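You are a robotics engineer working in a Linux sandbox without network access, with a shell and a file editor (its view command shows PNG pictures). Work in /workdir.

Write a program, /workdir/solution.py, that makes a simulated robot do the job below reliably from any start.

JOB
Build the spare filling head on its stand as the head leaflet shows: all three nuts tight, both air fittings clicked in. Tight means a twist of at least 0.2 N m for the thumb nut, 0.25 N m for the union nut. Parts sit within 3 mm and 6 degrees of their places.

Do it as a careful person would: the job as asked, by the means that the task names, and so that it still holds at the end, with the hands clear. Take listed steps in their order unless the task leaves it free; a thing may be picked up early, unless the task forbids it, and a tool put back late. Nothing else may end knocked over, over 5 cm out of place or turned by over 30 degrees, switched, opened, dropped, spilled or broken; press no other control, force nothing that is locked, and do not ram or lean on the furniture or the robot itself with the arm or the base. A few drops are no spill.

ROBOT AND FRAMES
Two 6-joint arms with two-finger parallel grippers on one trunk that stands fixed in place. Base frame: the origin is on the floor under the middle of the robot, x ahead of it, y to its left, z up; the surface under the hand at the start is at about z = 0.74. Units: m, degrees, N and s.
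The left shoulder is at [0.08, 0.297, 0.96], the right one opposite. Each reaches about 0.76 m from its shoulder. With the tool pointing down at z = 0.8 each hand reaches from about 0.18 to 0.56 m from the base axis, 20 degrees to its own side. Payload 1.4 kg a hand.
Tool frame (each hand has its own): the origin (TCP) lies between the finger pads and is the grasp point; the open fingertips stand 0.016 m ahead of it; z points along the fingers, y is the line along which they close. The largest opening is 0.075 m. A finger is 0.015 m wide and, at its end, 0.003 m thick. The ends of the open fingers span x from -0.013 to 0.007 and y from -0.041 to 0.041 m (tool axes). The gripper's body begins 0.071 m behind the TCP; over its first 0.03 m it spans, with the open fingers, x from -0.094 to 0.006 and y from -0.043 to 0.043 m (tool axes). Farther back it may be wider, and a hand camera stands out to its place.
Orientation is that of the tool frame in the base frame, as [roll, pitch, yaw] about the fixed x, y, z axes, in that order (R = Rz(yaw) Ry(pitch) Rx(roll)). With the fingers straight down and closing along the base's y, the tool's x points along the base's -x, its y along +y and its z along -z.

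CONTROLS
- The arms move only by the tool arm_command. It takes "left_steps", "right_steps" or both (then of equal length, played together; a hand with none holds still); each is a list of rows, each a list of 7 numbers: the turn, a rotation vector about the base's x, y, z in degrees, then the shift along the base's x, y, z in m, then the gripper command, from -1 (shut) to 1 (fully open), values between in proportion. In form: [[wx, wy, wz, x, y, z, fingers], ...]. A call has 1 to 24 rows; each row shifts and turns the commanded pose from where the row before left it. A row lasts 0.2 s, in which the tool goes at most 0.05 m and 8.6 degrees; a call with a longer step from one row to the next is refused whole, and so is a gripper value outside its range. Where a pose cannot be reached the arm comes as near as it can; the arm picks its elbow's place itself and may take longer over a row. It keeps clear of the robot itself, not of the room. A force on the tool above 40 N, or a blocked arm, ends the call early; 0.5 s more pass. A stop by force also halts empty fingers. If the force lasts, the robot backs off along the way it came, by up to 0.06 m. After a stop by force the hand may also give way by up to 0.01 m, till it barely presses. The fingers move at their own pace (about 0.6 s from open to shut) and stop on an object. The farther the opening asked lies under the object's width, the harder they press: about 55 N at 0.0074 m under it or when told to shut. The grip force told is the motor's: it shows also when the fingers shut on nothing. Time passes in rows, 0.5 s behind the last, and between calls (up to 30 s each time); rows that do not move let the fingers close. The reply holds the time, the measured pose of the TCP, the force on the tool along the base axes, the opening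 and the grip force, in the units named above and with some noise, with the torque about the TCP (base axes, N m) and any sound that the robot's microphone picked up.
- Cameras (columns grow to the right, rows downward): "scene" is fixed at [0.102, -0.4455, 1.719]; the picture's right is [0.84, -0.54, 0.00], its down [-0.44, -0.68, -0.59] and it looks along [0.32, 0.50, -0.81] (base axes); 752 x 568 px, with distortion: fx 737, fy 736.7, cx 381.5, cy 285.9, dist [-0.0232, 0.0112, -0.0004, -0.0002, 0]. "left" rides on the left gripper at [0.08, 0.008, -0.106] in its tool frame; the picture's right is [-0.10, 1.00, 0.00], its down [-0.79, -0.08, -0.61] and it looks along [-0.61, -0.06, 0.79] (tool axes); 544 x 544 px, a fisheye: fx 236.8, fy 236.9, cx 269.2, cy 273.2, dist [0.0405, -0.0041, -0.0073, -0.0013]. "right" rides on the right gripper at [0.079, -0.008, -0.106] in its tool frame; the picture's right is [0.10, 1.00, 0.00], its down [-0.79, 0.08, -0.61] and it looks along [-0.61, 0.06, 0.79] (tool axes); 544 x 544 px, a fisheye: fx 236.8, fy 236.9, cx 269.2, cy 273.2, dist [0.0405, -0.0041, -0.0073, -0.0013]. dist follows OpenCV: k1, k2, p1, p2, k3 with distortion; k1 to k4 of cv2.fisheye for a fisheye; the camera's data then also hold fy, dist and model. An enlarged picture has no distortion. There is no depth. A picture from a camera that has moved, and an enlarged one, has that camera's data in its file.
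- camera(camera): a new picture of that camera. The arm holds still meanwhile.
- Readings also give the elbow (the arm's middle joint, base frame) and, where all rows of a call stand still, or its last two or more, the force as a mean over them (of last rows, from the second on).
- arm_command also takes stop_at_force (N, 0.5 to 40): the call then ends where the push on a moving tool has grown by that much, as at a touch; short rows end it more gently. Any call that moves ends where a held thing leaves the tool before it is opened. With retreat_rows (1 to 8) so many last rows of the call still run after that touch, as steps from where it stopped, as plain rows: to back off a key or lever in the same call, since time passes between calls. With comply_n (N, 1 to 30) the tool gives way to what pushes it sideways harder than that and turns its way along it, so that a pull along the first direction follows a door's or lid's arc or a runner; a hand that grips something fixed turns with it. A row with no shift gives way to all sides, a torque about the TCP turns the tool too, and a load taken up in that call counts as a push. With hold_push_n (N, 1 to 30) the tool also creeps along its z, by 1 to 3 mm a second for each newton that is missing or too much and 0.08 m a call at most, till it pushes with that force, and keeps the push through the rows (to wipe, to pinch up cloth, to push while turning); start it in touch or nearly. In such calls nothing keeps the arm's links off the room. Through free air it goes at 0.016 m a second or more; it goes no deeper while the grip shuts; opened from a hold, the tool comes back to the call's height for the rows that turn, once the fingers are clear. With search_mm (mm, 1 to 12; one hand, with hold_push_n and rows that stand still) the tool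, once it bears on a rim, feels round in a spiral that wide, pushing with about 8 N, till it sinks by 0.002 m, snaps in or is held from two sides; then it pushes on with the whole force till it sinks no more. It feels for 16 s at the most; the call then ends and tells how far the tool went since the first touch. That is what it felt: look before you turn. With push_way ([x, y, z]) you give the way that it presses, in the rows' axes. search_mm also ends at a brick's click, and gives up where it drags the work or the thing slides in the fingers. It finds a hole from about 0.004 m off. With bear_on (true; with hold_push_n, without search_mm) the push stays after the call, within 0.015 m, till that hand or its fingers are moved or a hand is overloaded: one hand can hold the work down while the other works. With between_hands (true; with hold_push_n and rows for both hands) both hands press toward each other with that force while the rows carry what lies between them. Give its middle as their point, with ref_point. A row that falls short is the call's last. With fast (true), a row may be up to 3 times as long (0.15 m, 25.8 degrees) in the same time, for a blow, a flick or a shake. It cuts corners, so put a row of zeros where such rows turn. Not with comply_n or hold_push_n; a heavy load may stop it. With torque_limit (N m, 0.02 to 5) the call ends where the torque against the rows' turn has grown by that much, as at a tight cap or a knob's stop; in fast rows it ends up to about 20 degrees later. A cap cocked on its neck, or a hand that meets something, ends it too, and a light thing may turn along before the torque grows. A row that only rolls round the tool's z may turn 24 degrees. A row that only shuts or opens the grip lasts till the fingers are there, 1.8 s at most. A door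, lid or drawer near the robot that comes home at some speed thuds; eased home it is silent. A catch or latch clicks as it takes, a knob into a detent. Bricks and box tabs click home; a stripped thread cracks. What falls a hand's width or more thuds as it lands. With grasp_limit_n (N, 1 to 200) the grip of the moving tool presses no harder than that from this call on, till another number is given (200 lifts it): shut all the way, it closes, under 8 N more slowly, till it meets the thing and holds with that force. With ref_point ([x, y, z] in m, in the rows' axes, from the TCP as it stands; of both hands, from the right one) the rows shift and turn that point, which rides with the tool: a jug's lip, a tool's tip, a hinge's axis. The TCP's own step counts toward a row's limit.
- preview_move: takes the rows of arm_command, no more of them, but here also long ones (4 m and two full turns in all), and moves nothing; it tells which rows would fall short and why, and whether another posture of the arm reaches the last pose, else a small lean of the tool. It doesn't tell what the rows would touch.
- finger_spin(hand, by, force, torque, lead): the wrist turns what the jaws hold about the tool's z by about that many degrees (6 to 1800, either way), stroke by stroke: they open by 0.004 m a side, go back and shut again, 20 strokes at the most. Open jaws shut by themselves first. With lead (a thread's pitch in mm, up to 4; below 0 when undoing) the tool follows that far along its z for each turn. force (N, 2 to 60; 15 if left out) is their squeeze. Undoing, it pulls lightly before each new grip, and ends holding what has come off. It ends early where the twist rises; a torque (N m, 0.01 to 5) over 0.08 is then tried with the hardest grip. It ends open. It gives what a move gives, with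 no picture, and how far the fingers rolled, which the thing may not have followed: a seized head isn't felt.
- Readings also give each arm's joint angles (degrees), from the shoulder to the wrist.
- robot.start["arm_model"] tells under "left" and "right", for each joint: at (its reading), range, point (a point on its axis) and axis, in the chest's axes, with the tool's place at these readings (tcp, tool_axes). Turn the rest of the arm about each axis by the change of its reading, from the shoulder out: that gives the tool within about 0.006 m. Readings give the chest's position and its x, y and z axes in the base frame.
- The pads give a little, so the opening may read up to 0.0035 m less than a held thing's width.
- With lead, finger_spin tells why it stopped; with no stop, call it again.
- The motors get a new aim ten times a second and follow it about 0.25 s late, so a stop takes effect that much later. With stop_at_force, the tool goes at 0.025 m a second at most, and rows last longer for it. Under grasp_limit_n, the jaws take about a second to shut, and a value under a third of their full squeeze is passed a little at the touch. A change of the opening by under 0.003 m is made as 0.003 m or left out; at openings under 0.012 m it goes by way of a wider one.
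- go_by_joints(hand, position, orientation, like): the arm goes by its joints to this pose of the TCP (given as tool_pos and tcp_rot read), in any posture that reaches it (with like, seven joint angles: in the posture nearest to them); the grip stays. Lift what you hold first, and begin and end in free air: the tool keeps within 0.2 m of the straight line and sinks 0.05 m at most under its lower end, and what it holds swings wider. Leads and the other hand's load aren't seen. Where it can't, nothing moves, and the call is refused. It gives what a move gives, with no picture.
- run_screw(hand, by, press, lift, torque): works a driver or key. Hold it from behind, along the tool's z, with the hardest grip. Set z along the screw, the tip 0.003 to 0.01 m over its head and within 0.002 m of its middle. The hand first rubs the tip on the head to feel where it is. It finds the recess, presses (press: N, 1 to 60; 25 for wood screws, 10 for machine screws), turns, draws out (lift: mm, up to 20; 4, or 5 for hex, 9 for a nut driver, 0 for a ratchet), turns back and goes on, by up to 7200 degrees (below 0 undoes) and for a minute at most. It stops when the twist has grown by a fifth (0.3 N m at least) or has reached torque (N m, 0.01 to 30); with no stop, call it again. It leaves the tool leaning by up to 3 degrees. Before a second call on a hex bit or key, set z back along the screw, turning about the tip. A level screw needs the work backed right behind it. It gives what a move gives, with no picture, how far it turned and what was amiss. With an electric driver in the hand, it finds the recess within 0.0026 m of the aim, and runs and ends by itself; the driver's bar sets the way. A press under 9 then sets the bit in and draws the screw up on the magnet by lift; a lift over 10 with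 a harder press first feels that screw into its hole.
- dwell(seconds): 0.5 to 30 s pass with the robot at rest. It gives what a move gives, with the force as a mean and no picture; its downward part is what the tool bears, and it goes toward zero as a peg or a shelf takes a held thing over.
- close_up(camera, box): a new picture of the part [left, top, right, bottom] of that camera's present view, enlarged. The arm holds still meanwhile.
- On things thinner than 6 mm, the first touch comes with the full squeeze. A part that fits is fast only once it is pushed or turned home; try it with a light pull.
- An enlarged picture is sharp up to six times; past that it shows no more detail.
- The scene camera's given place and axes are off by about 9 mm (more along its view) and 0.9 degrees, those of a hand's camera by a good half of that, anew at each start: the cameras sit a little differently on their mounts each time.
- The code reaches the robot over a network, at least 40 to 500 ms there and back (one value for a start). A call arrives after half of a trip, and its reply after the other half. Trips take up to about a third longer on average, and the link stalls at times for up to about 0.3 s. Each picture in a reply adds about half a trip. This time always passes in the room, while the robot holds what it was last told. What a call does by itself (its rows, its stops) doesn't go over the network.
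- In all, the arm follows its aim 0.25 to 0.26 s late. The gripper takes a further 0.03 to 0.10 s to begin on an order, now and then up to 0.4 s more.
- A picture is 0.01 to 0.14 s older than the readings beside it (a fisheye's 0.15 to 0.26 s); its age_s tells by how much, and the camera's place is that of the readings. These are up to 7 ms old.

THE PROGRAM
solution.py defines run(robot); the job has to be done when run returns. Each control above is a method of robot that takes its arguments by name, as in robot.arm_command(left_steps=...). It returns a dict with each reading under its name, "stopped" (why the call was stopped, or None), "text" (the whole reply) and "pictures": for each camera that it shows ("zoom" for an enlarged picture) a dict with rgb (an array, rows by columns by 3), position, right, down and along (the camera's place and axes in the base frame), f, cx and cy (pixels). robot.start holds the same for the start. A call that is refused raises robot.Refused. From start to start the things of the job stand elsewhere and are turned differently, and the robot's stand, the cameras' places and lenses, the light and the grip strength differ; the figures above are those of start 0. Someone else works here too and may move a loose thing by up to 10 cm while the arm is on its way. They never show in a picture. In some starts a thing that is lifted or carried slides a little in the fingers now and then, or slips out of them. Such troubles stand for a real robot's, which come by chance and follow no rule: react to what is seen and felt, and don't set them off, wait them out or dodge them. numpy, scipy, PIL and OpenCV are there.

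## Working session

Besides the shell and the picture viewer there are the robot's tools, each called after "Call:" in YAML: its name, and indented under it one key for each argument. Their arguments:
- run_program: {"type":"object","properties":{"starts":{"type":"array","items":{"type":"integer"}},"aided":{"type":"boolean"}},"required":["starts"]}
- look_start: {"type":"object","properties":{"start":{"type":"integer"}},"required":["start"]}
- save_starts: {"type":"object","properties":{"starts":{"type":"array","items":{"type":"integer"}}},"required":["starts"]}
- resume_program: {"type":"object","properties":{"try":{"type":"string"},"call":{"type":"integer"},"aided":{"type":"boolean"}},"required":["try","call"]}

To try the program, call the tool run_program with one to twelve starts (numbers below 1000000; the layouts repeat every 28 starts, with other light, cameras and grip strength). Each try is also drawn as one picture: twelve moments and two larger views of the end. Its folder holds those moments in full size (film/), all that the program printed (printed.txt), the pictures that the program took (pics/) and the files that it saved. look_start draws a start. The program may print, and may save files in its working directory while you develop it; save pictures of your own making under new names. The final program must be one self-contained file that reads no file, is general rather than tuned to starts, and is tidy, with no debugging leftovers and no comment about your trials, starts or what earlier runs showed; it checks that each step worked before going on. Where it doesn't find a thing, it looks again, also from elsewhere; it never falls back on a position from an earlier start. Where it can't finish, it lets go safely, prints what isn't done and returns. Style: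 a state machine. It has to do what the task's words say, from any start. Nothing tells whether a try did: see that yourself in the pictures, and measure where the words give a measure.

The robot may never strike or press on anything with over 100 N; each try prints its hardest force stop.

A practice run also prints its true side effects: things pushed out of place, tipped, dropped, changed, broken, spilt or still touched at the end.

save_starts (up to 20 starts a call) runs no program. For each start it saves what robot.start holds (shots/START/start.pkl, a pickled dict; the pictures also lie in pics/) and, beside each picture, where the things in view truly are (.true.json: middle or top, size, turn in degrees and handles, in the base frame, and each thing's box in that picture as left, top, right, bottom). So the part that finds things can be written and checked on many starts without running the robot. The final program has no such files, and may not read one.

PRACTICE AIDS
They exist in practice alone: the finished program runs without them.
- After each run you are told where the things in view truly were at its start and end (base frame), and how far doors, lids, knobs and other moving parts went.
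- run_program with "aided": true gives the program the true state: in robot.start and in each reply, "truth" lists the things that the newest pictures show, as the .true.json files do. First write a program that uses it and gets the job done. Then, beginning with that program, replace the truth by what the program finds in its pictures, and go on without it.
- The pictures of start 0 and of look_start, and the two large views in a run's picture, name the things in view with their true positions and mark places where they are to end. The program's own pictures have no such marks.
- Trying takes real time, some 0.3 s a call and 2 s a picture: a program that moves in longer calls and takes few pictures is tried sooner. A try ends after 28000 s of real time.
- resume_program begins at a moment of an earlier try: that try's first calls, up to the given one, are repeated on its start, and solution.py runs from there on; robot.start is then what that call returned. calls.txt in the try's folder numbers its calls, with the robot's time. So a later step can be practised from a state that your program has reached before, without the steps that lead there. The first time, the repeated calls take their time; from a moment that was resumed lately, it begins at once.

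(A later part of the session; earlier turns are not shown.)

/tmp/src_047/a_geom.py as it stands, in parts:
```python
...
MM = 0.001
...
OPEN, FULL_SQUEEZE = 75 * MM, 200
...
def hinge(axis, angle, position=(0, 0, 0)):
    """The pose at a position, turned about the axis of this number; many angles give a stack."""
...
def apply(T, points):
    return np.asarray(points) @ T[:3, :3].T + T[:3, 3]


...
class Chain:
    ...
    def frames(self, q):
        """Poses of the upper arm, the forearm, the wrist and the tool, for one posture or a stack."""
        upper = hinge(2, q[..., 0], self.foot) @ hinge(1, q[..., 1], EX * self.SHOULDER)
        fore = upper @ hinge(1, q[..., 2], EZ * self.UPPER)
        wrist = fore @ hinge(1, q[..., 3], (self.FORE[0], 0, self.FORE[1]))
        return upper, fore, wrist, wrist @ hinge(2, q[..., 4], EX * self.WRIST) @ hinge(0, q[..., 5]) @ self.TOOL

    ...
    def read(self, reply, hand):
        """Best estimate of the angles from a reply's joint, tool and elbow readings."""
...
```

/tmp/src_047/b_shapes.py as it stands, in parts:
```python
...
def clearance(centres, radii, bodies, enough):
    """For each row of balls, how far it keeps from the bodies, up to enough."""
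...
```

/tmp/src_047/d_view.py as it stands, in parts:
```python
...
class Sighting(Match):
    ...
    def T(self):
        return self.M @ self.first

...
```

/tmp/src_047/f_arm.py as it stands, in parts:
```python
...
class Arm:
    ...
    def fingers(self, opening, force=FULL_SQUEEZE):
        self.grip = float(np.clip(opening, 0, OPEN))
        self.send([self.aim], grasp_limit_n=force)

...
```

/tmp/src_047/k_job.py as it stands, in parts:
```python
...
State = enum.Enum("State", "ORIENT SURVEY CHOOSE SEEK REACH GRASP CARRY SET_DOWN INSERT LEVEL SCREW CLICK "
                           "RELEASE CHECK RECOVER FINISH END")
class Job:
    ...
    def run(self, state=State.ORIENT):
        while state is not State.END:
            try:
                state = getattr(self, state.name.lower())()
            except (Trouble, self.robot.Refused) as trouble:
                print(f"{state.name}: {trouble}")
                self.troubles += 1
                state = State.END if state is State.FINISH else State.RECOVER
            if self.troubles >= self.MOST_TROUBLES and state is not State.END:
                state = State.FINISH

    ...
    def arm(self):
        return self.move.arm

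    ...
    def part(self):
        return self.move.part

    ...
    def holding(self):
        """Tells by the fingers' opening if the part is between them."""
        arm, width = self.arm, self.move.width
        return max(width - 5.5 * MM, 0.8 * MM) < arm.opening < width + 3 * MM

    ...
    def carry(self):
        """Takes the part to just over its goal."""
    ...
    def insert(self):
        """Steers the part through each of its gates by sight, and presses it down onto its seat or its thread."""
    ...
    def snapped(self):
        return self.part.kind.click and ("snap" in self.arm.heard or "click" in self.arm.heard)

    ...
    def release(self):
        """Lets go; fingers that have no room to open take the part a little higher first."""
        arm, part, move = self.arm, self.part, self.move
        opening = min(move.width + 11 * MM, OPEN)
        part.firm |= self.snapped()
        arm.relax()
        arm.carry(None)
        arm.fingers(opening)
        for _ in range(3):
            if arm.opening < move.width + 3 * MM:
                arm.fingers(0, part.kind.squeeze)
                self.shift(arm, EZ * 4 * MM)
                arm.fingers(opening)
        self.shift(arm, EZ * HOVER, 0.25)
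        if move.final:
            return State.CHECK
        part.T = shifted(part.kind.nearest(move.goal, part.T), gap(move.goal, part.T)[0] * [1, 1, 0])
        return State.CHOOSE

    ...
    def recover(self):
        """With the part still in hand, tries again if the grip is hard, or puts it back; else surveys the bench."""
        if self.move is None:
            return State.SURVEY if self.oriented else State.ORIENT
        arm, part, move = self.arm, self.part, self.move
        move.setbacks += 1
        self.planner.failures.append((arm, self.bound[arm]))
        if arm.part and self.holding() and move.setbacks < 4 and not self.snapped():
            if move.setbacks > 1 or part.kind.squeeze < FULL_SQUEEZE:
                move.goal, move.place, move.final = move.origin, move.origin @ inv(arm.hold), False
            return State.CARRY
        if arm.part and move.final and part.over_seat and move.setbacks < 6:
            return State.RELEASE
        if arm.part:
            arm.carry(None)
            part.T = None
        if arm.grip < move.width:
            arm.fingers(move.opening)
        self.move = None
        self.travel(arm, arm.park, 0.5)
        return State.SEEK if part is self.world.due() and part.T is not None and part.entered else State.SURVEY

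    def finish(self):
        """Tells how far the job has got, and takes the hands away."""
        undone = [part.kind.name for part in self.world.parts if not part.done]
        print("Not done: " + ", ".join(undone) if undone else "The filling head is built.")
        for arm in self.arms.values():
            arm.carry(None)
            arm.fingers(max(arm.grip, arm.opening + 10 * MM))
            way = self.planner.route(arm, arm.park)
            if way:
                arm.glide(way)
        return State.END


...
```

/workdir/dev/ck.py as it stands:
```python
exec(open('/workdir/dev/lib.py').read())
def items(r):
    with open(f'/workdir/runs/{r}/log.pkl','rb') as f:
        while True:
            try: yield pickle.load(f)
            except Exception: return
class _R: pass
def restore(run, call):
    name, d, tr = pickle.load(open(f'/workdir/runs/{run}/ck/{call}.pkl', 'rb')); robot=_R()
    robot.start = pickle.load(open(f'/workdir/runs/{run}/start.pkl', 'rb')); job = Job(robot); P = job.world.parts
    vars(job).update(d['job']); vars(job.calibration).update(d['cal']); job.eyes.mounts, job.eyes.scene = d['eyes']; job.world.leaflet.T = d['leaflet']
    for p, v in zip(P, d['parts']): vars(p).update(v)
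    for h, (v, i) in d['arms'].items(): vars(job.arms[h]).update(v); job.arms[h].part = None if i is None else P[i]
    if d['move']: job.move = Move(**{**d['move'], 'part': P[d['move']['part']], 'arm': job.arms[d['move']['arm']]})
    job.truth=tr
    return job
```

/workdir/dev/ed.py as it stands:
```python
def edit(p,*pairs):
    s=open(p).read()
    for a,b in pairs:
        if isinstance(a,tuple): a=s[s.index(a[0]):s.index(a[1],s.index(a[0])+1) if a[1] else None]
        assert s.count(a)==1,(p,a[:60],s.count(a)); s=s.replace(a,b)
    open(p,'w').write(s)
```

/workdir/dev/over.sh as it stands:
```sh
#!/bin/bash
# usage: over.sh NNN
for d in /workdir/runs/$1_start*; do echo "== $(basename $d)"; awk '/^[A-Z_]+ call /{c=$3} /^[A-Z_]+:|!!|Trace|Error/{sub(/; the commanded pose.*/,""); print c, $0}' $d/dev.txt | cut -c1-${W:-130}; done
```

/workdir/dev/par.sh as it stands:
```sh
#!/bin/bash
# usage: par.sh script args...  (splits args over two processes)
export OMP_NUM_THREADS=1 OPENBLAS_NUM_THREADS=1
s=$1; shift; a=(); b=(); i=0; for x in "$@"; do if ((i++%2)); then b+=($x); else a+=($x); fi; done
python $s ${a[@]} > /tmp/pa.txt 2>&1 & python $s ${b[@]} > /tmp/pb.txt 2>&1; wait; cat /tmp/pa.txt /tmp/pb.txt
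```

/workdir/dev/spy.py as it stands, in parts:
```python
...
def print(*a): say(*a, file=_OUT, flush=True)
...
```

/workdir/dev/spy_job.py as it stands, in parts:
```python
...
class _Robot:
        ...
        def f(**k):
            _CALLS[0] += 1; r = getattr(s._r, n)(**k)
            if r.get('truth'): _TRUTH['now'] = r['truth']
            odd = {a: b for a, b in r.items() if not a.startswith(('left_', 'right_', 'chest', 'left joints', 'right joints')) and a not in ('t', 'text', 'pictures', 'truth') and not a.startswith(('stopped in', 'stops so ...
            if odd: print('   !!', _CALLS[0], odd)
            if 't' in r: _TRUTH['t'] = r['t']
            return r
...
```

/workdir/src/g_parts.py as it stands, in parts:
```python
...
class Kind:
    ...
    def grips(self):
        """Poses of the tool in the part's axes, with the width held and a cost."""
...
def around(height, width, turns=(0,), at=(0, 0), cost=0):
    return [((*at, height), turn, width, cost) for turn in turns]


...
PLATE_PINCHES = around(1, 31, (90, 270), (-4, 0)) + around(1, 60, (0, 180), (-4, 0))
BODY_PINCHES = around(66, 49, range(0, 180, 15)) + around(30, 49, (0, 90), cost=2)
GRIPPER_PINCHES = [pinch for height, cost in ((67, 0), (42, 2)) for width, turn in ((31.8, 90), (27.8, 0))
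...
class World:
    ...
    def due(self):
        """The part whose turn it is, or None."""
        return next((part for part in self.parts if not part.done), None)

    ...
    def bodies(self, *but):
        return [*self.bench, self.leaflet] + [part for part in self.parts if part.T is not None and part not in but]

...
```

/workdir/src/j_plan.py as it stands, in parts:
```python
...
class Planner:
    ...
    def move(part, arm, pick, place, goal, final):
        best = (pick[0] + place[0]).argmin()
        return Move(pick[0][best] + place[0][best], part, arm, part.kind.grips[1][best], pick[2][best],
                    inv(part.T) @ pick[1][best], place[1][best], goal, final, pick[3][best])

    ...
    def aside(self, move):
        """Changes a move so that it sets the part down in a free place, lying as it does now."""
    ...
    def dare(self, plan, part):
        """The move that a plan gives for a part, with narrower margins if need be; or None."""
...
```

```bash
cd /workdir; python - <<'E'
exec(open('/workdir/dev/ed.py').read())
edit('/workdir/src/g_parts.py',
('''around(30, 49, (0, 90), cost=2)''','''around(30, 49, range(0, 180, 15), cost=2)'''))
E
cat > /tmp/t1.py <<'E'
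import sys; sys.path.insert(0,'/workdir/dev')
exec(open('/workdir/dev/ck.py').read())
exec(open('/workdir/dev/sim_plan.py').read().split('if __name__')[0].split('\n',1)[1])
rng=np.random.default_rng(int(sys.argv[1]))
for k in range(7):
    job=restore('047_start68',686); P=job.planner; W=job.world; p=W.due(); t0=time.time()
    for a in job.arms.values(): a.q=a.park
    while True:
        at=rng.uniform((-0.25,-0.2,0),(0.35,0.12,0)) if k else np.array([0.209,0.089,0])
        roll=rng.integers(1,4); T=hinge(2,rng.uniform(0,6.3) if k else np.arctan2(.8,.6),at)@p.kind.rests[roll]
        pts=apply(T,p.kind.points)
        if not k or clearance(pts[None],np.zeros(len(pts)),[b for b in W.bodies(p) if b is not W.table],0.02)[0]>0.002: break
    p.T=T; p.handled=1
    W.parts=W.parts
    log=[]
    for i in range(6):
        m=P.dare(P.advance,p)
        if m is None: log.append('NONE'); break
        log.append('%s%s(%.1f%s)'%('' if m.final else '~',m.part.kind.name.split()[-1],m.cost,'T'*int(m.tight))); m.part.T=m.goal; m.part.handled+=1
        if m.final: break
    print((at/MM).round(),T[:3,2].round(1),roll,len(p.kind.grips[0]),log,'%.0fs'%(time.time()-t0),flush=True)
E
timeout 560 dev/par.sh /tmp/t1.py 1 2
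```

```text
[209.  89.   0.] [0.6 0.8 0. ] 2 393 ['~body(29.7T)', 'body(1.3)'] 22s
[-154.  110.    0.] [0.7 0.7 0. ] 2 393 ['~body(6.5)', 'body(2.1)'] 4s
[262. -10.   0.] [-1.  -0.1  0. ] 2 393 ['~body(2.2)', 'body(1.3)'] 5s
[ 251. -110.    0.] [-0.6 -0.8  0. ] 2 393 ['body(1.9)'] 1s
[233. 108.   0.] [ 0.8 -0.6  0. ] 1 393 ['~body(1.7)', 'body(0.2)'] 7s
[301.  65.   0.] [0. 1. 0.] 1 393 ['~body(6.0)', 'body(1.5)'] 4s
[ 245. -147.    0.] [-0.3 -0.9  0. ] 3 393 ['~body(6.1)', 'body(1.5)'] 5s
[209.  89.   0.] [0.6 0.8 0. ] 3 393 ['~body(30.7T)', 'body(2.5)'] 22s
[  87. -152.    0.] [-0.5 -0.9  0. ] 1 393 ['~body(6.2)', 'body(1.3)'] 4s
[-138.  -89.    0.] [ 0.8 -0.6  0. ] 3 393 ['body(2.4)'] 0s
[215. -98.   0.] [-0.3 -0.9  0. ] 1 393 ['body(3.4)'] 0s
[158.  72.   0.] [-1.  -0.1  0. ] 2 393 ['~body(8.5)', 'body(2.6)'] 4s
[  64. -131.    0.] [1.  0.2 0. ] 3 393 ['~body(1.6)', 'body(0.2)'] 5s
[334. -11.   0.] [-0.8  0.5  0. ] 3 393 ['~body(2.8)', 'body(2.5)'] 4s
```

```bash
cd /workdir; cat > /tmp/t2.py <<'E'
import sys; sys.path.insert(0,'/workdir/dev')
exec(open('/workdir/dev/ck.py').read())
rows=[]
for run in sys.argv[1:]:
    ck=sorted(int(f[:-4]) for f in os.listdir(f'/workdir/runs/{run}/ck'))
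    job=restore(run,ck[-1]); pts=[]
    for it in items(run):
        if it[0]=='send' and it[8] and it[1] in('glide',):
            a=job.arms[it[2]]; P=a.frames(it[5])[-1][:,:3,3]
            pts.append(P)
            if it[7].get('stopped') and 'left the tool' in it[7]['stopped']:
                print('  slip',run,it[8],'rows',len(P),it[7]['stopped'][11:18],'from',(a.frames(it[3])[-1][:3,3]/MM).round(),'at',(a.frames(it[6])[-1][:3,3]/MM).round())
    P=np.vstack(pts)
    print(run,len(P),'edge %.2f off %.2f high %.2f'%((P[:,1]<-0.215).mean(),(P[:,1]<-0.26).mean(),(P[:,2]>0.2).mean()),flush=True)
E
dev/par.sh /tmp/t2.py $(ls runs | grep "^04[567]")
```

```text
045_start50 886 edge 0.02 off 0.00 high 0.22
045_start56 1055 edge 0.01 off 0.00 high 0.31
045_start58 778 edge 0.03 off 0.00 high 0.23
045_start60 798 edge 0.01 off 0.00 high 0.21
046_start61 805 edge 0.02 off 0.00 high 0.25
046_start63 870 edge 0.00 off 0.00 high 0.26
046_start65 772 edge 0.03 off 0.00 high 0.25
046_start67 926 edge 0.00 off 0.00 high 0.19
047_start68 1084 edge 0.00 off 0.00 high 0.26
047_start70 865 edge 0.00 off 0.00 high 0.25
047_start72 964 edge 0.03 off 0.00 high 0.34
047_start75 825 edge 0.04 off 0.00 high 0.29
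045_start52 781 edge 0.02 off 0.00 high 0.22
045_start57 920 edge 0.00 off 0.00 high 0.26
045_start59 228 edge 0.00 off 0.00 high 0.01
045_start73 874 edge 0.00 off 0.00 high 0.27
046_start62 822 edge 0.01 off 0.00 high 0.26
046_start64 878 edge 0.02 off 0.00 high 0.20
046_start66 891 edge 0.02 off 0.00 high 0.23
046_start87 825 edge 0.00 off 0.00 high 0.28
047_start69 820 edge 0.05 off 0.00 high 0.23
047_start71 883 edge 0.01 off 0.00 high 0.25
047_start74 902 edge 0.03 off 0.00 high 0.19
047_start92 1025 edge 0.01 off 0.00 high 0.20
```

```bash
cd /workdir; python - <<'E'
exec(open('/workdir/dev/ed.py').read())
edit('/workdir/src/k_job.py',
('''            except (Trouble, self.robot.Refused) as trouble:
''','''            except (Trouble, self.robot.Refused, ValueError) as trouble:
'''),
('''            if self.troubles >= self.MOST_TROUBLES and state is not State.END:
''','''            if self.troubles >= self.MOST_TROUBLES and state in (State.ORIENT, State.SURVEY, State.CHOOSE):
'''),
('''        """With the part still in hand, tries again if the grip is hard, or puts it back; else surveys the bench."""
''','''        """With the part still in hand, tries again if the grip is hard, or puts it down; else surveys the bench."""
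'''),
('''        if arm.part and self.holding() and move.setbacks < 4 and not self.snapped():
            if move.setbacks > 1 or part.kind.squeeze < FULL_SQUEEZE:
''','''        if arm.part and self.holding() and move.setbacks < 6 and not self.snapped():
            if move.setbacks > 3:
                self.planner.aside(move)
            elif move.setbacks > 1 or part.kind.squeeze < FULL_SQUEEZE:
'''),
('''        """Tells how far the job has got, and takes the hands away."""
''','''        """Tells how far the job has got, and takes the empty hands away."""
'''),
('''            arm.carry(None)
            arm.fingers(max(arm.grip, arm.opening + 10 * MM))
            way''','''            way'''))
E
dev/mk.sh dev/exp2.py; awk 'length>120' src/*.py; rm -rf /tmp/src_048; cp -r src /tmp/src_048; cat src/a_geom.py | head -40
```

```text
"""Builds the spare filling head on its stand, in the order of the head leaflet.

Models of the bench and of the parts are matched to the pictures. That tells
where each part lies and, from every picture of the bench, where the soft arms
truly are. The class Job at the end of the file is the state machine: it finds
the parts, fits them one by one, and looks at each in its place before going on.
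"""

import contextlib
import copy
import dataclasses
import enum
import functools
import itertools
import math

import cv2
import numpy as np
from scipy import ndimage
from scipy.spatial import ConvexHull
from scipy.spatial.transform import Rotation

MM = 0.001
DEG = math.pi / 180
EX, EY, EZ = np.eye(3)
HANDS = ("left", "right")
OPEN, FULL_SQUEEZE = 75 * MM, 200
RANDOM = np.random.default_rng(0)


# --------------------------------------------------------------------------
# Poses (4 x 4 matrices)
# --------------------------------------------------------------------------

def unit(v):
    v = np.asarray(v, float)
    return v / np.maximum(np.linalg.norm(v, axis=-1, keepdims=True), 1e-12)


def norm(v):
```

Call:
run_program:
  starts: [76,77,78,79,80,81,82,83]

```text
start 76: the program ran to its end; ended at 4775 s after 3323 calls; force stops 0; side effects: none; picture: runs/048_start76/film.png
truly, at the start (base frame, m): drip dish middle [0.437, -0.264, 0.749], turned 109.0 degrees; buffer middle [0.432, 0.125, 0.746], turned 8.0 degrees; buffer middle [0.448, 0.407, 0.746], turned -50.0 degrees; carrier plate middle [0.295, -0.088, 0.748], turned 90.0 degrees; valve body middle [0.353, -0.376, 0.779], turned -32.0 degrees; nozzle liner middle [0.502, 0.081, 0.799], turned 66.0 degrees; valve stem middle [0.501, 0.419, 0.754], turned 12.0 degrees; valve spring middle [0.578, -0.23, 0.753], turned 31.0 degrees; valve gasket middle [0.355, -0.27, 0.75], turned -90.0 degrees; air cylinder middle [0.542, -0.331, 0.764], turned 153.0 degrees; cap gripper middle [0.496, 0.196, 0.78], turned -83.0 degrees; photo eye middle [0.416, 0.183, 0.748], turned -173.0 degrees; thumb nut middle [0.404, 0.078, 0.75], turned 68.0 degrees; thumb nut middle [0.575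, 0.11, 0.75], turned -122.0 degrees; union nut middle [0.423, -0.081, 0.757], turned 75.0 degrees; blue air fitting middle [0.398, 0.375, 0.748], turned 75.0 degrees
truly, at the end (base frame, m): drip dish middle [0.514, -0.015, 0.757], turned -89.0 degrees; buffer middle [0.515, 0.134, 0.824], turned 19.0 degrees; buffer middle [0.515, -0.096, 0.824], turned -109.0 degrees; carrier plate middle [0.515, 0.019, 0.838], turned -90.0 degrees; valve body middle [0.514, -0.016, 0.824], turned 89.0 degrees; air cylinder middle [0.514, -0.016, 0.893], turned -167.0 degrees; cap gripper middle [0.515, 0.055, 0.822], turned -89.0 degrees; photo eye middle [0.515, 0.1, 0.843], turned -101.0 degrees; thumb nut middle [0.515, 0.135, 0.85], turned 128.0 degrees; thumb nut middle [0.515, -0.095, 0.85], turned -179.0 degrees; union nut middle [0.514, -0.016, 0.871], turned 70.0 degrees; blue air fitting middle [0.398, 0.375, 0.748], turned 75.0 degrees; black air fitting middle [0.513, 0.031, 0.861], turned -98.0 degrees; tap plunger middle [0.375, -0.565, 0.758], turned -90.0 degrees; tap body middle [0.375, -0.637, 0.774], turned 0.0 degrees
done 15 troubles 40 cpu 1137 MB 402

start 77: the program ran to its end; ended at 2720 s after 1604 calls; force stops 0; side effects: none; picture: runs/048_start77/film.png
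truly, at the start (base frame, m): drip dish middle [0.68, -0.34, 0.749], turned -9.0 degrees; buffer middle [0.667, 0.321, 0.746], turned 5.0 degrees; buffer middle [0.506, -0.257, 0.746], turned -53.0 degrees; carrier plate middle [0.316, 0.03, 0.748], turned -93.0 degrees; valve body middle [0.646, -0.45, 0.779], turned -164.0 degrees; nozzle liner middle [0.523, 0.172, 0.791], turned 37.0 degrees; valve stem middle [0.623, 0.001, 0.789], turned 67.0 degrees; valve spring middle [0.618, -0.21, 0.753], turned -112.0 degrees; valve gasket middle [0.355, -0.27, 0.75], turned -90.0 degrees; air cylinder middle [0.483, -0.191, 0.764], turned 43.0 degrees; cap gripper middle [0.32, 0.241, 0.78], turned -169.0 degrees; photo eye middle [0.638, 0.279, 0.763], turned 153.0 degrees; thumb nut middle [0.422, -0.324, 0.75], turned -55.0 degrees; thumb nut middle [0.417, -0.396, 0.75], turned -101.0 degrees; union nut middle [0.413, 0.066, 0.757], turned -56.0 degrees; blue air fitting middle [0.463, 0.363, 0.748], turned -5.0 degrees
truly, at the end (base frame, m): drip dish middle [0.514, -0.016, 0.757], turned 90.0 degrees; buffer middle [0.515, -0.096, 0.824], turned -12.0 degrees; buffer middle [0.515, 0.136, 0.824], turned 6.0 degrees; carrier plate middle [0.515, 0.02, 0.838], turned -90.0 degrees; valve body middle [0.515, -0.015, 0.824], turned -91.0 degrees; nozzle liner middle [0.514, -0.014, 0.824], turned 45.0 degrees; air cylinder middle [0.514, -0.014, 0.893], turned 61.0 degrees; cap gripper middle [0.515, 0.057, 0.822], turned -90.0 degrees; photo eye middle [0.515, 0.1, 0.843], turned 105.0 degrees; thumb nut middle [0.515, -0.095, 0.85], turned 23.0 degrees; thumb nut middle [0.515, 0.135, 0.85], turned -34.0 degrees; union nut middle [0.515, -0.015, 0.87],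 turned -89.0 degrees; blue air fitting middle [0.514, -0.014, 0.923], turned -137.0 degrees; black air fitting middle [0.515, 0.057, 0.868], turned -30.0 degrees; tap plunger middle [0.375, -0.565, 0.758], turned -90.0 degrees; tap body middle [0.375, -0.637, 0.774], turned 0.0 degrees
done 17 troubles 8 cpu 368 MB 417

start 78: the program ran to its end; ended at 2620 s after 1464 calls; force stops 0; side effects: none; picture: runs/048_start78/film.png
truly, at the start (base frame, m): drip dish middle [0.639, -0.338, 0.749], turned -135.0 degrees; buffer middle [0.531, 0.09, 0.746], turned 176.0 degrees; buffer middle [0.251, 0.252, 0.746], turned 85.0 degrees; carrier plate middle [0.304, -0.011, 0.748], turned 89.0 degrees; valve body middle [0.283, -0.38, 0.779], turned -20.0 degrees; nozzle liner middle [0.585, 0.363, 0.791], turned 115.0 degrees; valve stem middle [0.537, -0.038, 0.789], turned -128.0 degrees; valve spring middle [0.384, 0.079, 0.753], turned 12.0 degrees; valve gasket middle [0.305, -0.27, 0.75], turned -90.0 degrees; air cylinder middle [0.531, -0.293, 0.764], turned 18.0 degrees; cap gripper middle [0.265, 0.394, 0.78], turned 36.0 degrees; photo eye middle [0.261, 0.294, 0.763], turned 3.0 degrees; thumb nut middle [0.378, 0.192, 0.75], turned 36.0 degrees; thumb nut middle [0.346, -0.207, 0.75], turned 169.0 degrees; union nut middle [0.399, -0.361, 0.757], turned -85.0 degrees; blue air fitting middle [0.426, 0.362, 0.748], turned -26.0 degrees
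truly, at the end (base frame, m): drip dish middle [0.464, -0.016, 0.757], turned -90.0 degrees; buffer middle [0.466, -0.095, 0.824], turned 5.0 degrees; carrier plate middle [0.465, 0.021, 0.838], turned -90.0 degrees; valve body middle [0.465, -0.014, 0.824], turned 89.0 degrees; air cylinder middle [0.465, -0.015, 0.893], turned 47.0 degrees; cap gripper middle [0.465, 0.057, 0.822], turned 89.0 degrees; photo eye middle [0.465, 0.1, 0.843], turned 7.0 degrees; thumb nut middle [0.465, 0.135, 0.85], turned 6.0 degrees; thumb nut middle [0.465, -0.095, 0.85], turned -179.0 degrees; union nut middle [0.465, -0.014, 0.871], turned -66.0 degrees; blue air fitting middle [0.465, -0.015, 0.923], turned 87.0 degrees; black air fitting middle [0.465, 0.057, 0.868], turned -151.0 degrees; tap plunger middle [0.325, -0.565, 0.758], turned -90.0 degrees; tap body middle [0.325, -0.637, 0.774], turned 0.0 degrees; tap plunger middle [0.395, -0.565, 0.758], turned -90.0 degrees; tap body middle [0.395, -0.637, 0.774], turned 0.0 degrees
done 17 troubles 4 cpu 306 MB 368

start 79: the program ran to its end; ended at 2309 s after 1361 calls; force stops 0; side effects: none; picture: runs/048_start79/film.png
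truly, at the start (base frame, m): drip dish middle [0.579, -0.41, 0.749], turned -64.0 degrees; buffer middle [0.291, 0.347, 0.746], turned -48.0 degrees; buffer middle [0.412, 0.395, 0.746], turned -179.0 degrees; carrier plate middle [0.311, 0.022, 0.748], turned -86.0 degrees; valve body middle [0.505, -0.179, 0.779], turned -42.0 degrees; nozzle liner middle [0.41, 0.154, 0.791], turned -29.0 degrees; valve stem middle [0.608, -0.048, 0.789], turned -47.0 degrees; valve spring middle [0.596, -0.313, 0.753], turned 24.0 degrees; valve gasket middle [0.351, -0.268, 0.75], turned -94.0 degrees; air cylinder middle [0.343, -0.196, 0.764], turned -176.0 degrees; cap gripper middle [0.514, 0.388, 0.78], turned -59.0 degrees; photo eye middle [0.605, 0.052, 0.763], turned 141.0 degrees; thumb nut middle [0.418, -0.163, 0.75], turned 75.0 degrees; thumb nut middle [0.405, 0.032, 0.75], turned 59.0 degrees; union nut middle [0.407, -0.403, 0.757], turned 151.0 degrees; blue air fitting middle [0.536, 0.058, 0.756], turned 54.0 degrees
truly, at the end (base frame, m): drip dish middle [0.515, -0.016, 0.757], turned -91.0 degrees; carrier plate middle [0.515, 0.02, 0.838], turned -90.0 degrees; valve body middle [0.514, -0.016, 0.824], turned -90.0 degrees; air cylinder middle [0.514, -0.016, 0.893], turned -167.0 degrees; cap gripper middle [0.515, 0.056, 0.822], turned -89.0 degrees; photo eye middle [0.515, 0.099, 0.843], turned 106.0 degrees; thumb nut middle [0.515, 0.135, 0.85], turned 108.0 degrees; thumb nut middle [0.515, -0.095, 0.85], turned 45.0 degrees; union nut middle [0.514, -0.016, 0.871], turned 180.0 degrees; blue air fitting middle [0.514, -0.016, 0.923], turned -136.0 degrees; black air fitting middle [0.515, 0.056, 0.868], turned 131.0 degrees; tap plunger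 middle [0.375, -0.565, 0.758], turned -90.0 degrees; tap body middle [0.375, -0.637, 0.774], turned 0.0 degrees
done 17 troubles 2 cpu 247 MB 390

start 80: the program ran to its end; ended at 2620 s after 1366 calls; force stops 0; side effects: none; picture: runs/048_start80/film.png
truly, at the start (base frame, m): drip dish middle [0.482, -0.49, 0.749], turned 74.0 degrees; buffer middle [0.379, 0.273, 0.746], turned 154.0 degrees; buffer middle [0.669, 0.348, 0.746], turned -146.0 degrees; carrier plate middle [0.375, -0.027, 0.748], turned -77.0 degrees; valve body middle [0.502, -0.2, 0.779], turned -104.0 degrees; nozzle liner middle [0.734, 0.309, 0.791], turned 171.0 degrees; valve stem middle [0.519, 0.361, 0.789], turned -114.0 degrees; valve spring middle [0.674, -0.422, 0.753], turned 148.0 degrees; valve gasket middle [0.403, -0.32, 0.75], turned -93.0 degrees; air cylinder middle [0.352, -0.212, 0.764], turned 10.0 degrees; cap gripper middle [0.633, 0.009, 0.78], turned 117.0 degrees; photo eye middle [0.564, 0.13, 0.763], turned 77.0 degrees; thumb nut middle [0.478, 0.064, 0.75], turned 91.0 degrees; thumb nut middle [0.455, -0.392, 0.75], turned -70.0 degrees; union nut middle [0.642, -0.34, 0.757], turned -146.0 degrees; blue air fitting middle [0.379, 0.246, 0.748], turned -48.0 degrees
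truly, at the end (base frame, m): drip dish middle [0.565, -0.066, 0.757], turned 89.0 degrees; buffer middle [0.566, -0.145, 0.824], turned 72.0 degrees; carrier plate middle [0.565, -0.03, 0.838], turned -90.0 degrees; valve body middle [0.565, -0.065, 0.824], turned -91.0 degrees; nozzle liner middle [0.565, -0.065, 0.824], turned 142.0 degrees; air cylinder middle [0.564, -0.065, 0.893], turned 20.0 degrees; cap gripper middle [0.566, 0.006, 0.822], turned 90.0 degrees; photo eye middle [0.566, 0.05, 0.843], turned 92.0 degrees; thumb nut middle [0.565, 0.085, 0.85], turned 87.0 degrees; thumb nut middle [0.565, -0.145, 0.85], turned -36.0 degrees; union nut middle [0.565, -0.065, 0.871], turned -136.0 degrees; blue air fitting middle [0.564, -0.065, 0.923], turned 166.0 degrees; black air fitting middle [0.566, 0.006, 0.868], turned 139.0 degrees
done 17 troubles 0 cpu 254 MB 374

start 81: the program ran to its end; ended at 2350 s after 1407 calls; force stops 0; side effects: none; picture: runs/048_start81/film.png
truly, at the start (base frame, m): drip dish middle [0.396, -0.125, 0.749], turned 172.0 degrees; buffer middle [0.359, -0.009, 0.746], turned 75.0 degrees; buffer middle [0.538, 0.222, 0.746], turned -118.0 degrees; carrier plate middle [0.25, 0.124, 0.748], turned -88.0 degrees; valve body middle [0.296, -0.283, 0.779], turned 111.0 degrees; nozzle liner middle [0.417, 0.155, 0.799], turned 58.0 degrees; valve stem middle [0.35, 0.478, 0.789], turned -95.0 degrees; valve spring middle [0.517, -0.293, 0.753], turned -42.0 degrees; valve gasket middle [0.307, -0.168, 0.75], turned -89.0 degrees; air cylinder middle [0.586, -0.106, 0.764], turned -88.0 degrees; cap gripper middle [0.525, 0.28, 0.78], turned 75.0 degrees; photo eye middle [0.338, 0.22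, 0.763], turned 37.0 degrees; thumb nut middle [0.412, -0.036, 0.75], turned 65.0 degrees; thumb nut middle [0.328, 0.091, 0.75], turned 138.0 degrees; union nut middle [0.509, -0.088, 0.757], turned 103.0 degrees; blue air fitting middle [0.236, 0.343, 0.748], turned -117.0 degrees
truly, at the end (base frame, m): drip dish middle [0.465, 0.084, 0.757], turned -89.0 degrees; carrier plate middle [0.465, 0.119, 0.838], turned -90.0 degrees; valve body middle [0.465, 0.084, 0.824], turned 89.0 degrees; nozzle liner middle [0.465, 0.084, 0.824], turned 52.0 degrees; air cylinder middle [0.465, 0.084, 0.893], turned -69.0 degrees; cap gripper middle [0.466, 0.156, 0.822], turned 90.0 degrees; photo eye middle [0.465, 0.199, 0.843], turned -9.0 degrees; thumb nut middle [0.465, 0.005, 0.85], turned -3.0 degrees; thumb nut middle [0.465, 0.235, 0.85], turned 163.0 degrees; union nut middle [0.465, 0.084, 0.871], turned 85.0 degrees; blue air fitting middle [0.465, 0.084, 0.923], turned 147.0 degrees; black air fitting middle [0.466, 0.156, 0.868], turned -167.0 degrees; tap plunger middle [0.325, -0.465, 0.758], turned -90.0 degrees; tap body middle [0.325, -0.537, 0.774], turned 0.0 degrees; tap plunger middle [0.395, -0.465, 0.758], turned -90.0 degrees; tap body middle [0.395, -0.537, 0.774], turned 0.0 degrees
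done 17 troubles 2 cpu 311 MB 380

start 82: the program ran to its end; ended at 4095 s after 2340 calls; force stops 0; side effects: head gripper on the floor; picture: runs/048_start82/film.png
truly, at the start (base frame, m): drip dish middle [0.42, -0.301, 0.749], turned 9.0 degrees; buffer middle [0.346, 0.483, 0.746], turned 178.0 degrees; buffer middle [0.636, 0.464, 0.746], turned 70.0 degrees; carrier plate middle [0.351, 0.12, 0.748], turned -87.0 degrees; valve body middle [0.514, -0.047, 0.779], turned -109.0 degrees; nozzle liner middle [0.418, 0.48, 0.791], turned -46.0 degrees; valve stem middle [0.581, 0.192, 0.789], turned 68.0 degrees; valve spring middle [0.393, -0.232, 0.753], turned 54.0 degrees; valve gasket middle [0.355, -0.17, 0.75], turned -90.0 degrees; air cylinder middle [0.612, -0.18, 0.764], turned -107.0 degrees; cap gripper middle [0.502, 0.495, 0.78], turned -45.0 degrees; photo eye middle [0.419, 0.175, 0.763], turned 124.0 degrees; thumb nut middle [0.456, 0.058, 0.75], turned 18.0 degrees; thumb nut middle [0.602, 0.108, 0.75], turned -140.0 degrees; union nut middle [0.451, -0.154, 0.757], turned 154.0 degrees; blue air fitting middle [0.361, 0.298, 0.748], turned 153.0 degrees
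truly, at the end (base frame, m): drip dish middle [0.514, 0.084, 0.757], turned 90.0 degrees; buffer middle [0.516, 0.235, 0.824], turned 155.0 degrees; carrier plate middle [0.515, 0.119, 0.838], turned -90.0 degrees; valve body middle [0.515, 0.084, 0.824], turned 89.0 degrees; air cylinder middle [0.515, 0.084, 0.893], turned -79.0 degrees; photo eye middle [0.516, 0.199, 0.843], turned 85.0 degrees; thumb nut middle [0.515, 0.005, 0.85], turned -6.0 degrees; thumb nut middle [0.515, 0.235, 0.85], turned -50.0 degrees; union nut middle [0.515, 0.084, 0.871], turned 154.0 degrees; blue air fitting middle [0.361, 0.298, 0.748], turned 153.0 degrees; black air fitting middle [0.317, -0.132, 0.747], turned -177.0 degrees; tap plunger middle [0.375, -0.465, 0.758], turned -90.0 degrees; tap body middle [0.375, -0.537, 0.774], turned 0.0 degrees
done 14 troubles 40 cpu 722 MB 436

start 83: the program ran to its end; ended at 2491 s after 1530 calls; force stops 0; side effects: none; picture: runs/048_start83/film.png
truly, at the start (base frame, m): drip dish middle [0.685, -0.239, 0.749], turned -160.0 degrees; buffer middle [0.296, 0.367, 0.746], turned 8.0 degrees; buffer middle [0.401, 0.18, 0.746], turned -156.0 degrees; carrier plate middle [0.311, 0.105, 0.748], turned -92.0 degrees; valve body middle [0.51, -0.075, 0.779], turned 106.0 degrees; nozzle liner middle [0.498, 0.096, 0.799], turned -62.0 degrees; valve stem middle [0.288, 0.291, 0.789], turned 39.0 degrees; valve spring middle [0.385, 0.033, 0.753], turned -26.0 degrees; valve gasket middle [0.357, -0.171, 0.75], turned -86.0 degrees; air cylinder middle [0.571, -0.331, 0.764], turned 71.0 degrees; cap gripper middle [0.431, 0.494, 0.78], turned -127.0 degrees; photo eye middle [0.284, 0.458, 0.763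], turned -148.0 degrees; thumb nut middle [0.425, -0.113, 0.75], turned -130.0 degrees; thumb nut middle [0.524, -0.224, 0.75], turned -50.0 degrees; union nut middle [0.439, -0.289, 0.757], turned 171.0 degrees; blue air fitting middle [0.595, 0.301, 0.748], turned 66.0 degrees
truly, at the end (base frame, m): drip dish middle [0.514, 0.086, 0.757], turned -90.0 degrees; buffer middle [0.515, 0.235, 0.824], turned -154.0 degrees; carrier plate middle [0.515, 0.119, 0.838], turned -90.0 degrees; valve body middle [0.515, 0.084, 0.824], turned 89.0 degrees; air cylinder middle [0.515, 0.084, 0.893], turned 117.0 degrees; cap gripper middle [0.515, 0.155, 0.822], turned -90.0 degrees; photo eye middle [0.514, 0.199, 0.843], turned 106.0 degrees; thumb nut middle [0.515, 0.235, 0.85], turned -95.0 degrees; thumb nut middle [0.515, 0.005, 0.85], turned -19.0 degrees; union nut middle [0.515, 0.084, 0.871], turned -167.0 degrees; blue air fitting middle [0.515, 0.084, 0.923], turned 139.0 degrees; black air fitting middle [0.515, 0.155, 0.868], turned 179.0 degrees; tap plunger middle [0.375, -0.465, 0.758], turned -90.0 degrees; tap body middle [0.375, -0.537, 0.774], turned 0.0 degrees; tap plunger middle [0.445, -0.465, 0.758], turned -90.0 degrees
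done 17 troubles 3 cpu 336 MB 416
```

```bash
cd /workdir; W=120 dev/over.sh 048 | uniq -f1 -c | cut -c5-
```

```text
  1 == 048_start76
  1 1247    !! 1260 {'stopped': 'stopped in row 1 (left hand): the held thing left the tool
  1 1247 CLICK: the black air fitting is not seen where it should be
  1 1267 CHECK: the black air fitting is not seen in its place
  1 1381 SEEK: the black air fitting is not on the bench
  1 1383 CHECK: the black air fitting is not seen in its place
  1 1497 SEEK: the black air fitting is not on the bench
  1 1499 CHECK: the black air fitting is not seen in its place
  1 1562 GRASP: the fingers are 0 mm apart on the black air fitting
  1 1644 REACH: the black air fitting has been moved
  2 1705 REACH: the black air fitting is not where it seemed to be
  1 1832 GRASP: the fingers are 0 mm apart on the black air fitting
 25 1931 CHOOSE: no way to take the black air fitting
  1 == 048_start77
  1 460 REACH: the nozzle liner has been moved
  1 895 CHECK: the valve spring is not seen in its place
  1 1010 SEEK: the valve spring is not on the bench
  1 1012 CHECK: the valve spring is 4.4 mm and 7 degrees off
  1 1168    !! 1232 {'stopped': 'stopped in row 1 (right hand): the held thing left the tool
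  1 1168 SCREW: the right arm stopped in row 1 (right hand): the held thing left the tool
  1 1304 REACH: the cap gripper is not where it seemed to be
  1 1507    !! 1512 {'heard': 'snap'}
  1 1595    !! 1596 {'heard': 'snap'}
  1 == 048_start78
  1 130    !! 133 {'right hand out of reach, approached as far as the arm can': "row 19 (row 19: the arm would meet the robo
  1 130 REACH: the right arm fell short
  1 311    !! 312 {'stopped': 'stopped in row 9 (left hand): the held thing left the tool
  1 311 CARRY: the left arm stopped in row 9 (left hand): the held thing left the tool
  1 905 CHECK: the valve gasket is 5.3 mm and 12 degrees off
  1 1337    !! 1338 {'heard': 'snap'}
  1 1417 CLICK: the blue air fitting does not click in
  1 1455    !! 1456 {'heard': 'snap'}
  1 == 048_start79
  1 243 REACH: the nozzle liner has been moved
  1 439    !! 441 {'left hand out of reach, approached as far as the arm can': "row 1 (row 1: the arm can't take that pose f
  1 439 RELEASE: the left arm fell short
  1 1296    !! 1297 {'heard': 'snap'}
  1 1322    !! 1351 {'heard': 'snap'}
  1 == 048_start80
  1 1288    !! 1294 {'heard': 'snap'}
  1 1352    !! 1357 {'stopped': 'stopped in row 20 (left hand): the arm was blocked
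  1 == 048_start81
  1 100 REACH: the buffer has been moved
  1 525 REACH: the nozzle liner has been moved
  1 1340    !! 1341 {'heard': 'snap'}
  1 1394    !! 1399 {'heard': 'snap'}
  1 == 048_start82
  1 96 REACH: the buffer has been moved
  1 247 REACH: the union nut has been moved
  1 462 REACH: the black air fitting has been moved
  1 1290    !! 1291 {'stopped': 'stopped in row 7 (left hand): the held thing left the tool
  1 1290 CARRY: the left arm stopped in row 7 (left hand): the held thing left the tool
  1 1406 SEEK: the cap gripper is not on the bench
  1 1408 CHECK: the cap gripper is not seen in its place
  1 1521 SEEK: the cap gripper is not on the bench
  1 1523 CHECK: the cap gripper is not seen in its place
  1 1636 SEEK: the cap gripper is not on the bench
  1 1638 CHECK: the cap gripper is not seen in its place
  1 1753 SEEK: the cap gripper is not on the bench
  1 1755 CHECK: the cap gripper is not seen in its place
  1 1867 SEEK: the cap gripper is not on the bench
  1 1869 CHECK: the cap gripper is not seen in its place
  1 1983 SEEK: the cap gripper is not on the bench
  1 1985 CHECK: the cap gripper is not seen in its place
  1 2097 SEEK: the cap gripper is not on the bench
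  1 2099 CHECK: the cap gripper is not seen in its place
  1 2214 SEEK: the cap gripper is not on the bench
  1 2216 CHECK: the cap gripper is not seen in its place
  1 2329 SEEK: the cap gripper is not on the bench
  1 2331 CHECK: the cap gripper is not seen in its place
  1 == 048_start83
  1 483 SCREW: the thumb nut does not come tight
  1 604 REACH: the thumb nut has been moved
  1 1289 INSERT: the cap gripper does not go in
  1 1448    !! 1475 {'heard': 'snap'}
  1 1521    !! 1522 {'heard': 'snap'}
```

View /workdir/runs/048_start82/film.png

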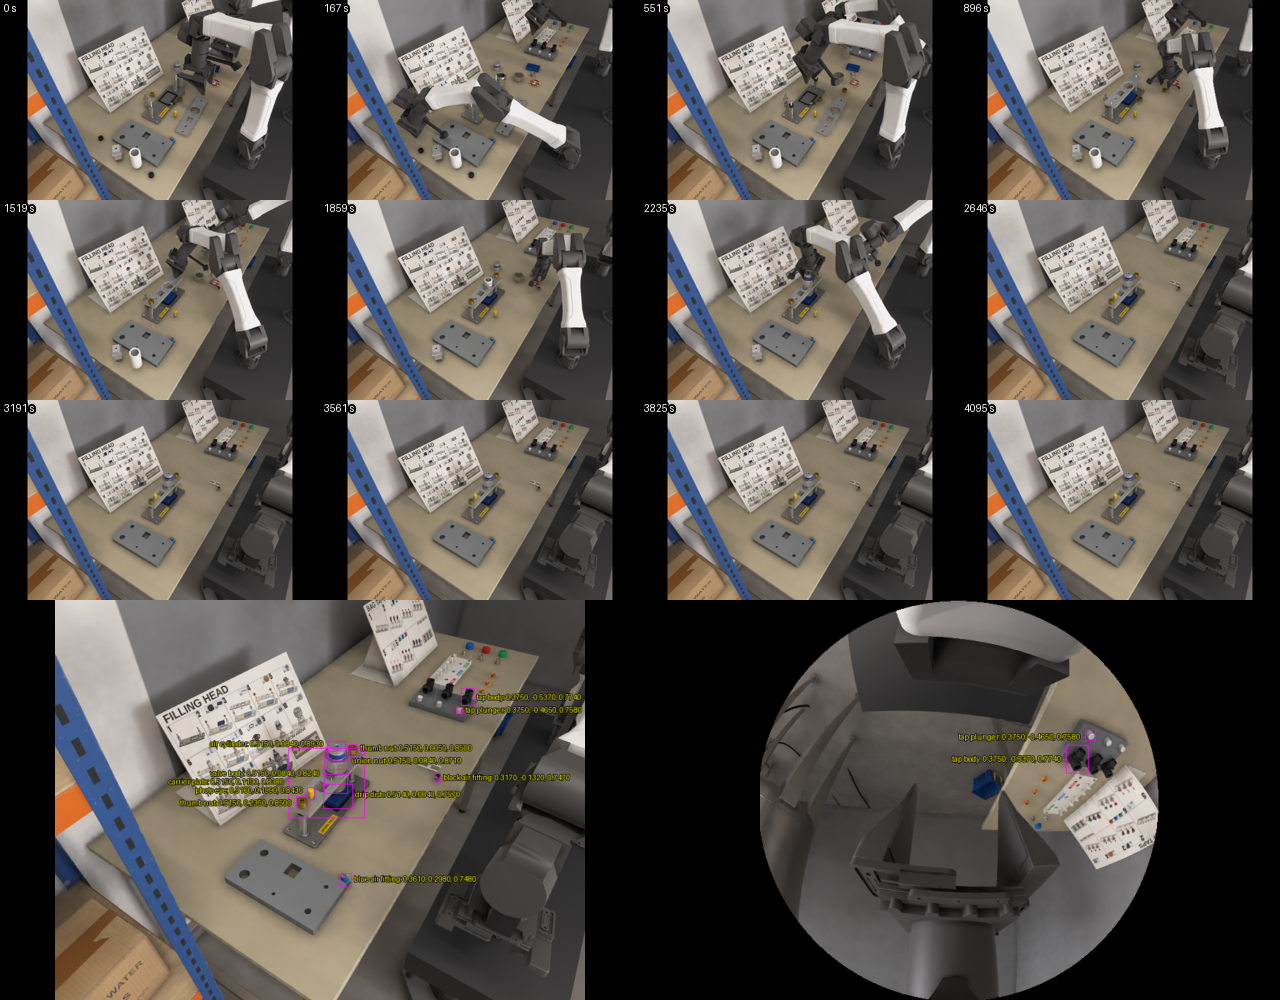

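```bash
cd /workdir; cat > /tmp/t2.py <<'E'
import sys,re; sys.path.insert(0,'/workdir/dev')
exec(open('/workdir/dev/ck.py').read())
for run in sys.argv[1:]:
    txt=open(f'/workdir/runs/{run}/dev.txt').read()
    if 'left the tool' not in txt: continue
    ck=sorted(int(f[:-4]) for f in os.listdir(f'/workdir/runs/{run}/ck'))
    try: job=restore(run,ck[-1])
    except Exception as e: continue
    prev=None
    for it in items(run):
        if it[0]=='send':
            if it[8] and prev is not None and not prev[8]: z0=job.arms[it[2]].frames(it[3])[-1][:3,3]; n=0
            if it[8] and it[1]=='glide' and abs(it[6]-it[3]).max()>0.01 and it[7]['text'].count('left the tool')==0 and not (it[7].get('stopped')): 
                pass
            a=job.arms[it[2]]
            if it[8] and prev is not None and prev[8] and it[1] in('glide','press','stroke') and len(it[5])>5 and abs(it[6]-it[5][-1]).max()>0.08:
                P=a.frames(it[5])[-1][:,:3,3]
                print(run,it[8],it[1],'rows',len(P),'took',(z0/MM).round(),'from',(a.frames(it[3])[-1][:3,3]/MM).round(),'at',(a.frames(it[6])[-1][:3,3]/MM).round(),'top %.0f'%(P[:,2].max()/MM),'op %.0f'%(it[7][it[2]+'_opening']/MM))
            prev=it
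E
dev/par.sh /tmp/t2.py $(ls runs | grep "^04[45678]") | sort; grep -h "left the tool" runs/04[45678]*/dev.txt | grep -v '!!' | cut -c1-48 | sort | uniq -c
```

```text
              ~~~~~^^^^^
    for it in items(run):
  File "/tmp/t2.py", line 10, in <module>
  File "<string>", line 3, in items
046_start62 black air fitting press rows 15 took [-39. -10. 159.] from [-41.  -9. 142.] at [-41. -12. 135.] top 130 op 12
046_start62 black air fitting press rows 20 took [-39. -10. 159.] from [-38.  -9. 147.] at [-42. -10. 138.] top 132 op 12
046_start62 black air fitting press rows 20 took [-39. -10. 159.] from [-41.  -8. 148.] at [-38.  -9. 147.] top 138 op 12
046_start62 blue air fitting glide rows 31 took [ -47. -126.   18.] from [ -45. -127.   42.] at [ -40. -114.  135.] top 259 op 0
046_start62 blue air fitting press rows 15 took [ -10. -132.   17.] from [ 29.  -7. 199.] at [ 28.  -7. 193.] top 192 op 14
046_start62 blue air fitting press rows 16 took [ -10. -132.   17.] from [ 29.  -6. 198.] at [ 27.  -7. 190.] top 191 op 14
046_start64 valve body glide rows 31 took [  67. -175.   41.] from [  64. -179.   62.] at [ 40.  -7. 189.] top 355 op 48
048_start77 black air fitting press rows 15 took [-34. -15. 159.] from [-33. -11. 145.] at [-33. -14. 137.] top 125 op 12
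048_start77 black air fitting press rows 16 took [-34. -15. 159.] from [-34. -11. 144.] at [-33. -17. 129.] top 124 op 12
048_start77 blue air fitting press rows 15 took [ 40. -13. 216.] from [ 38.  -8. 201.] at [ 38. -12. 192.] top 184 op 14
FileNotFoundError: [Errno 2] No such file or directory: '/workdir/runs/044_start22/log.pkl'
Traceback (most recent call last):
```

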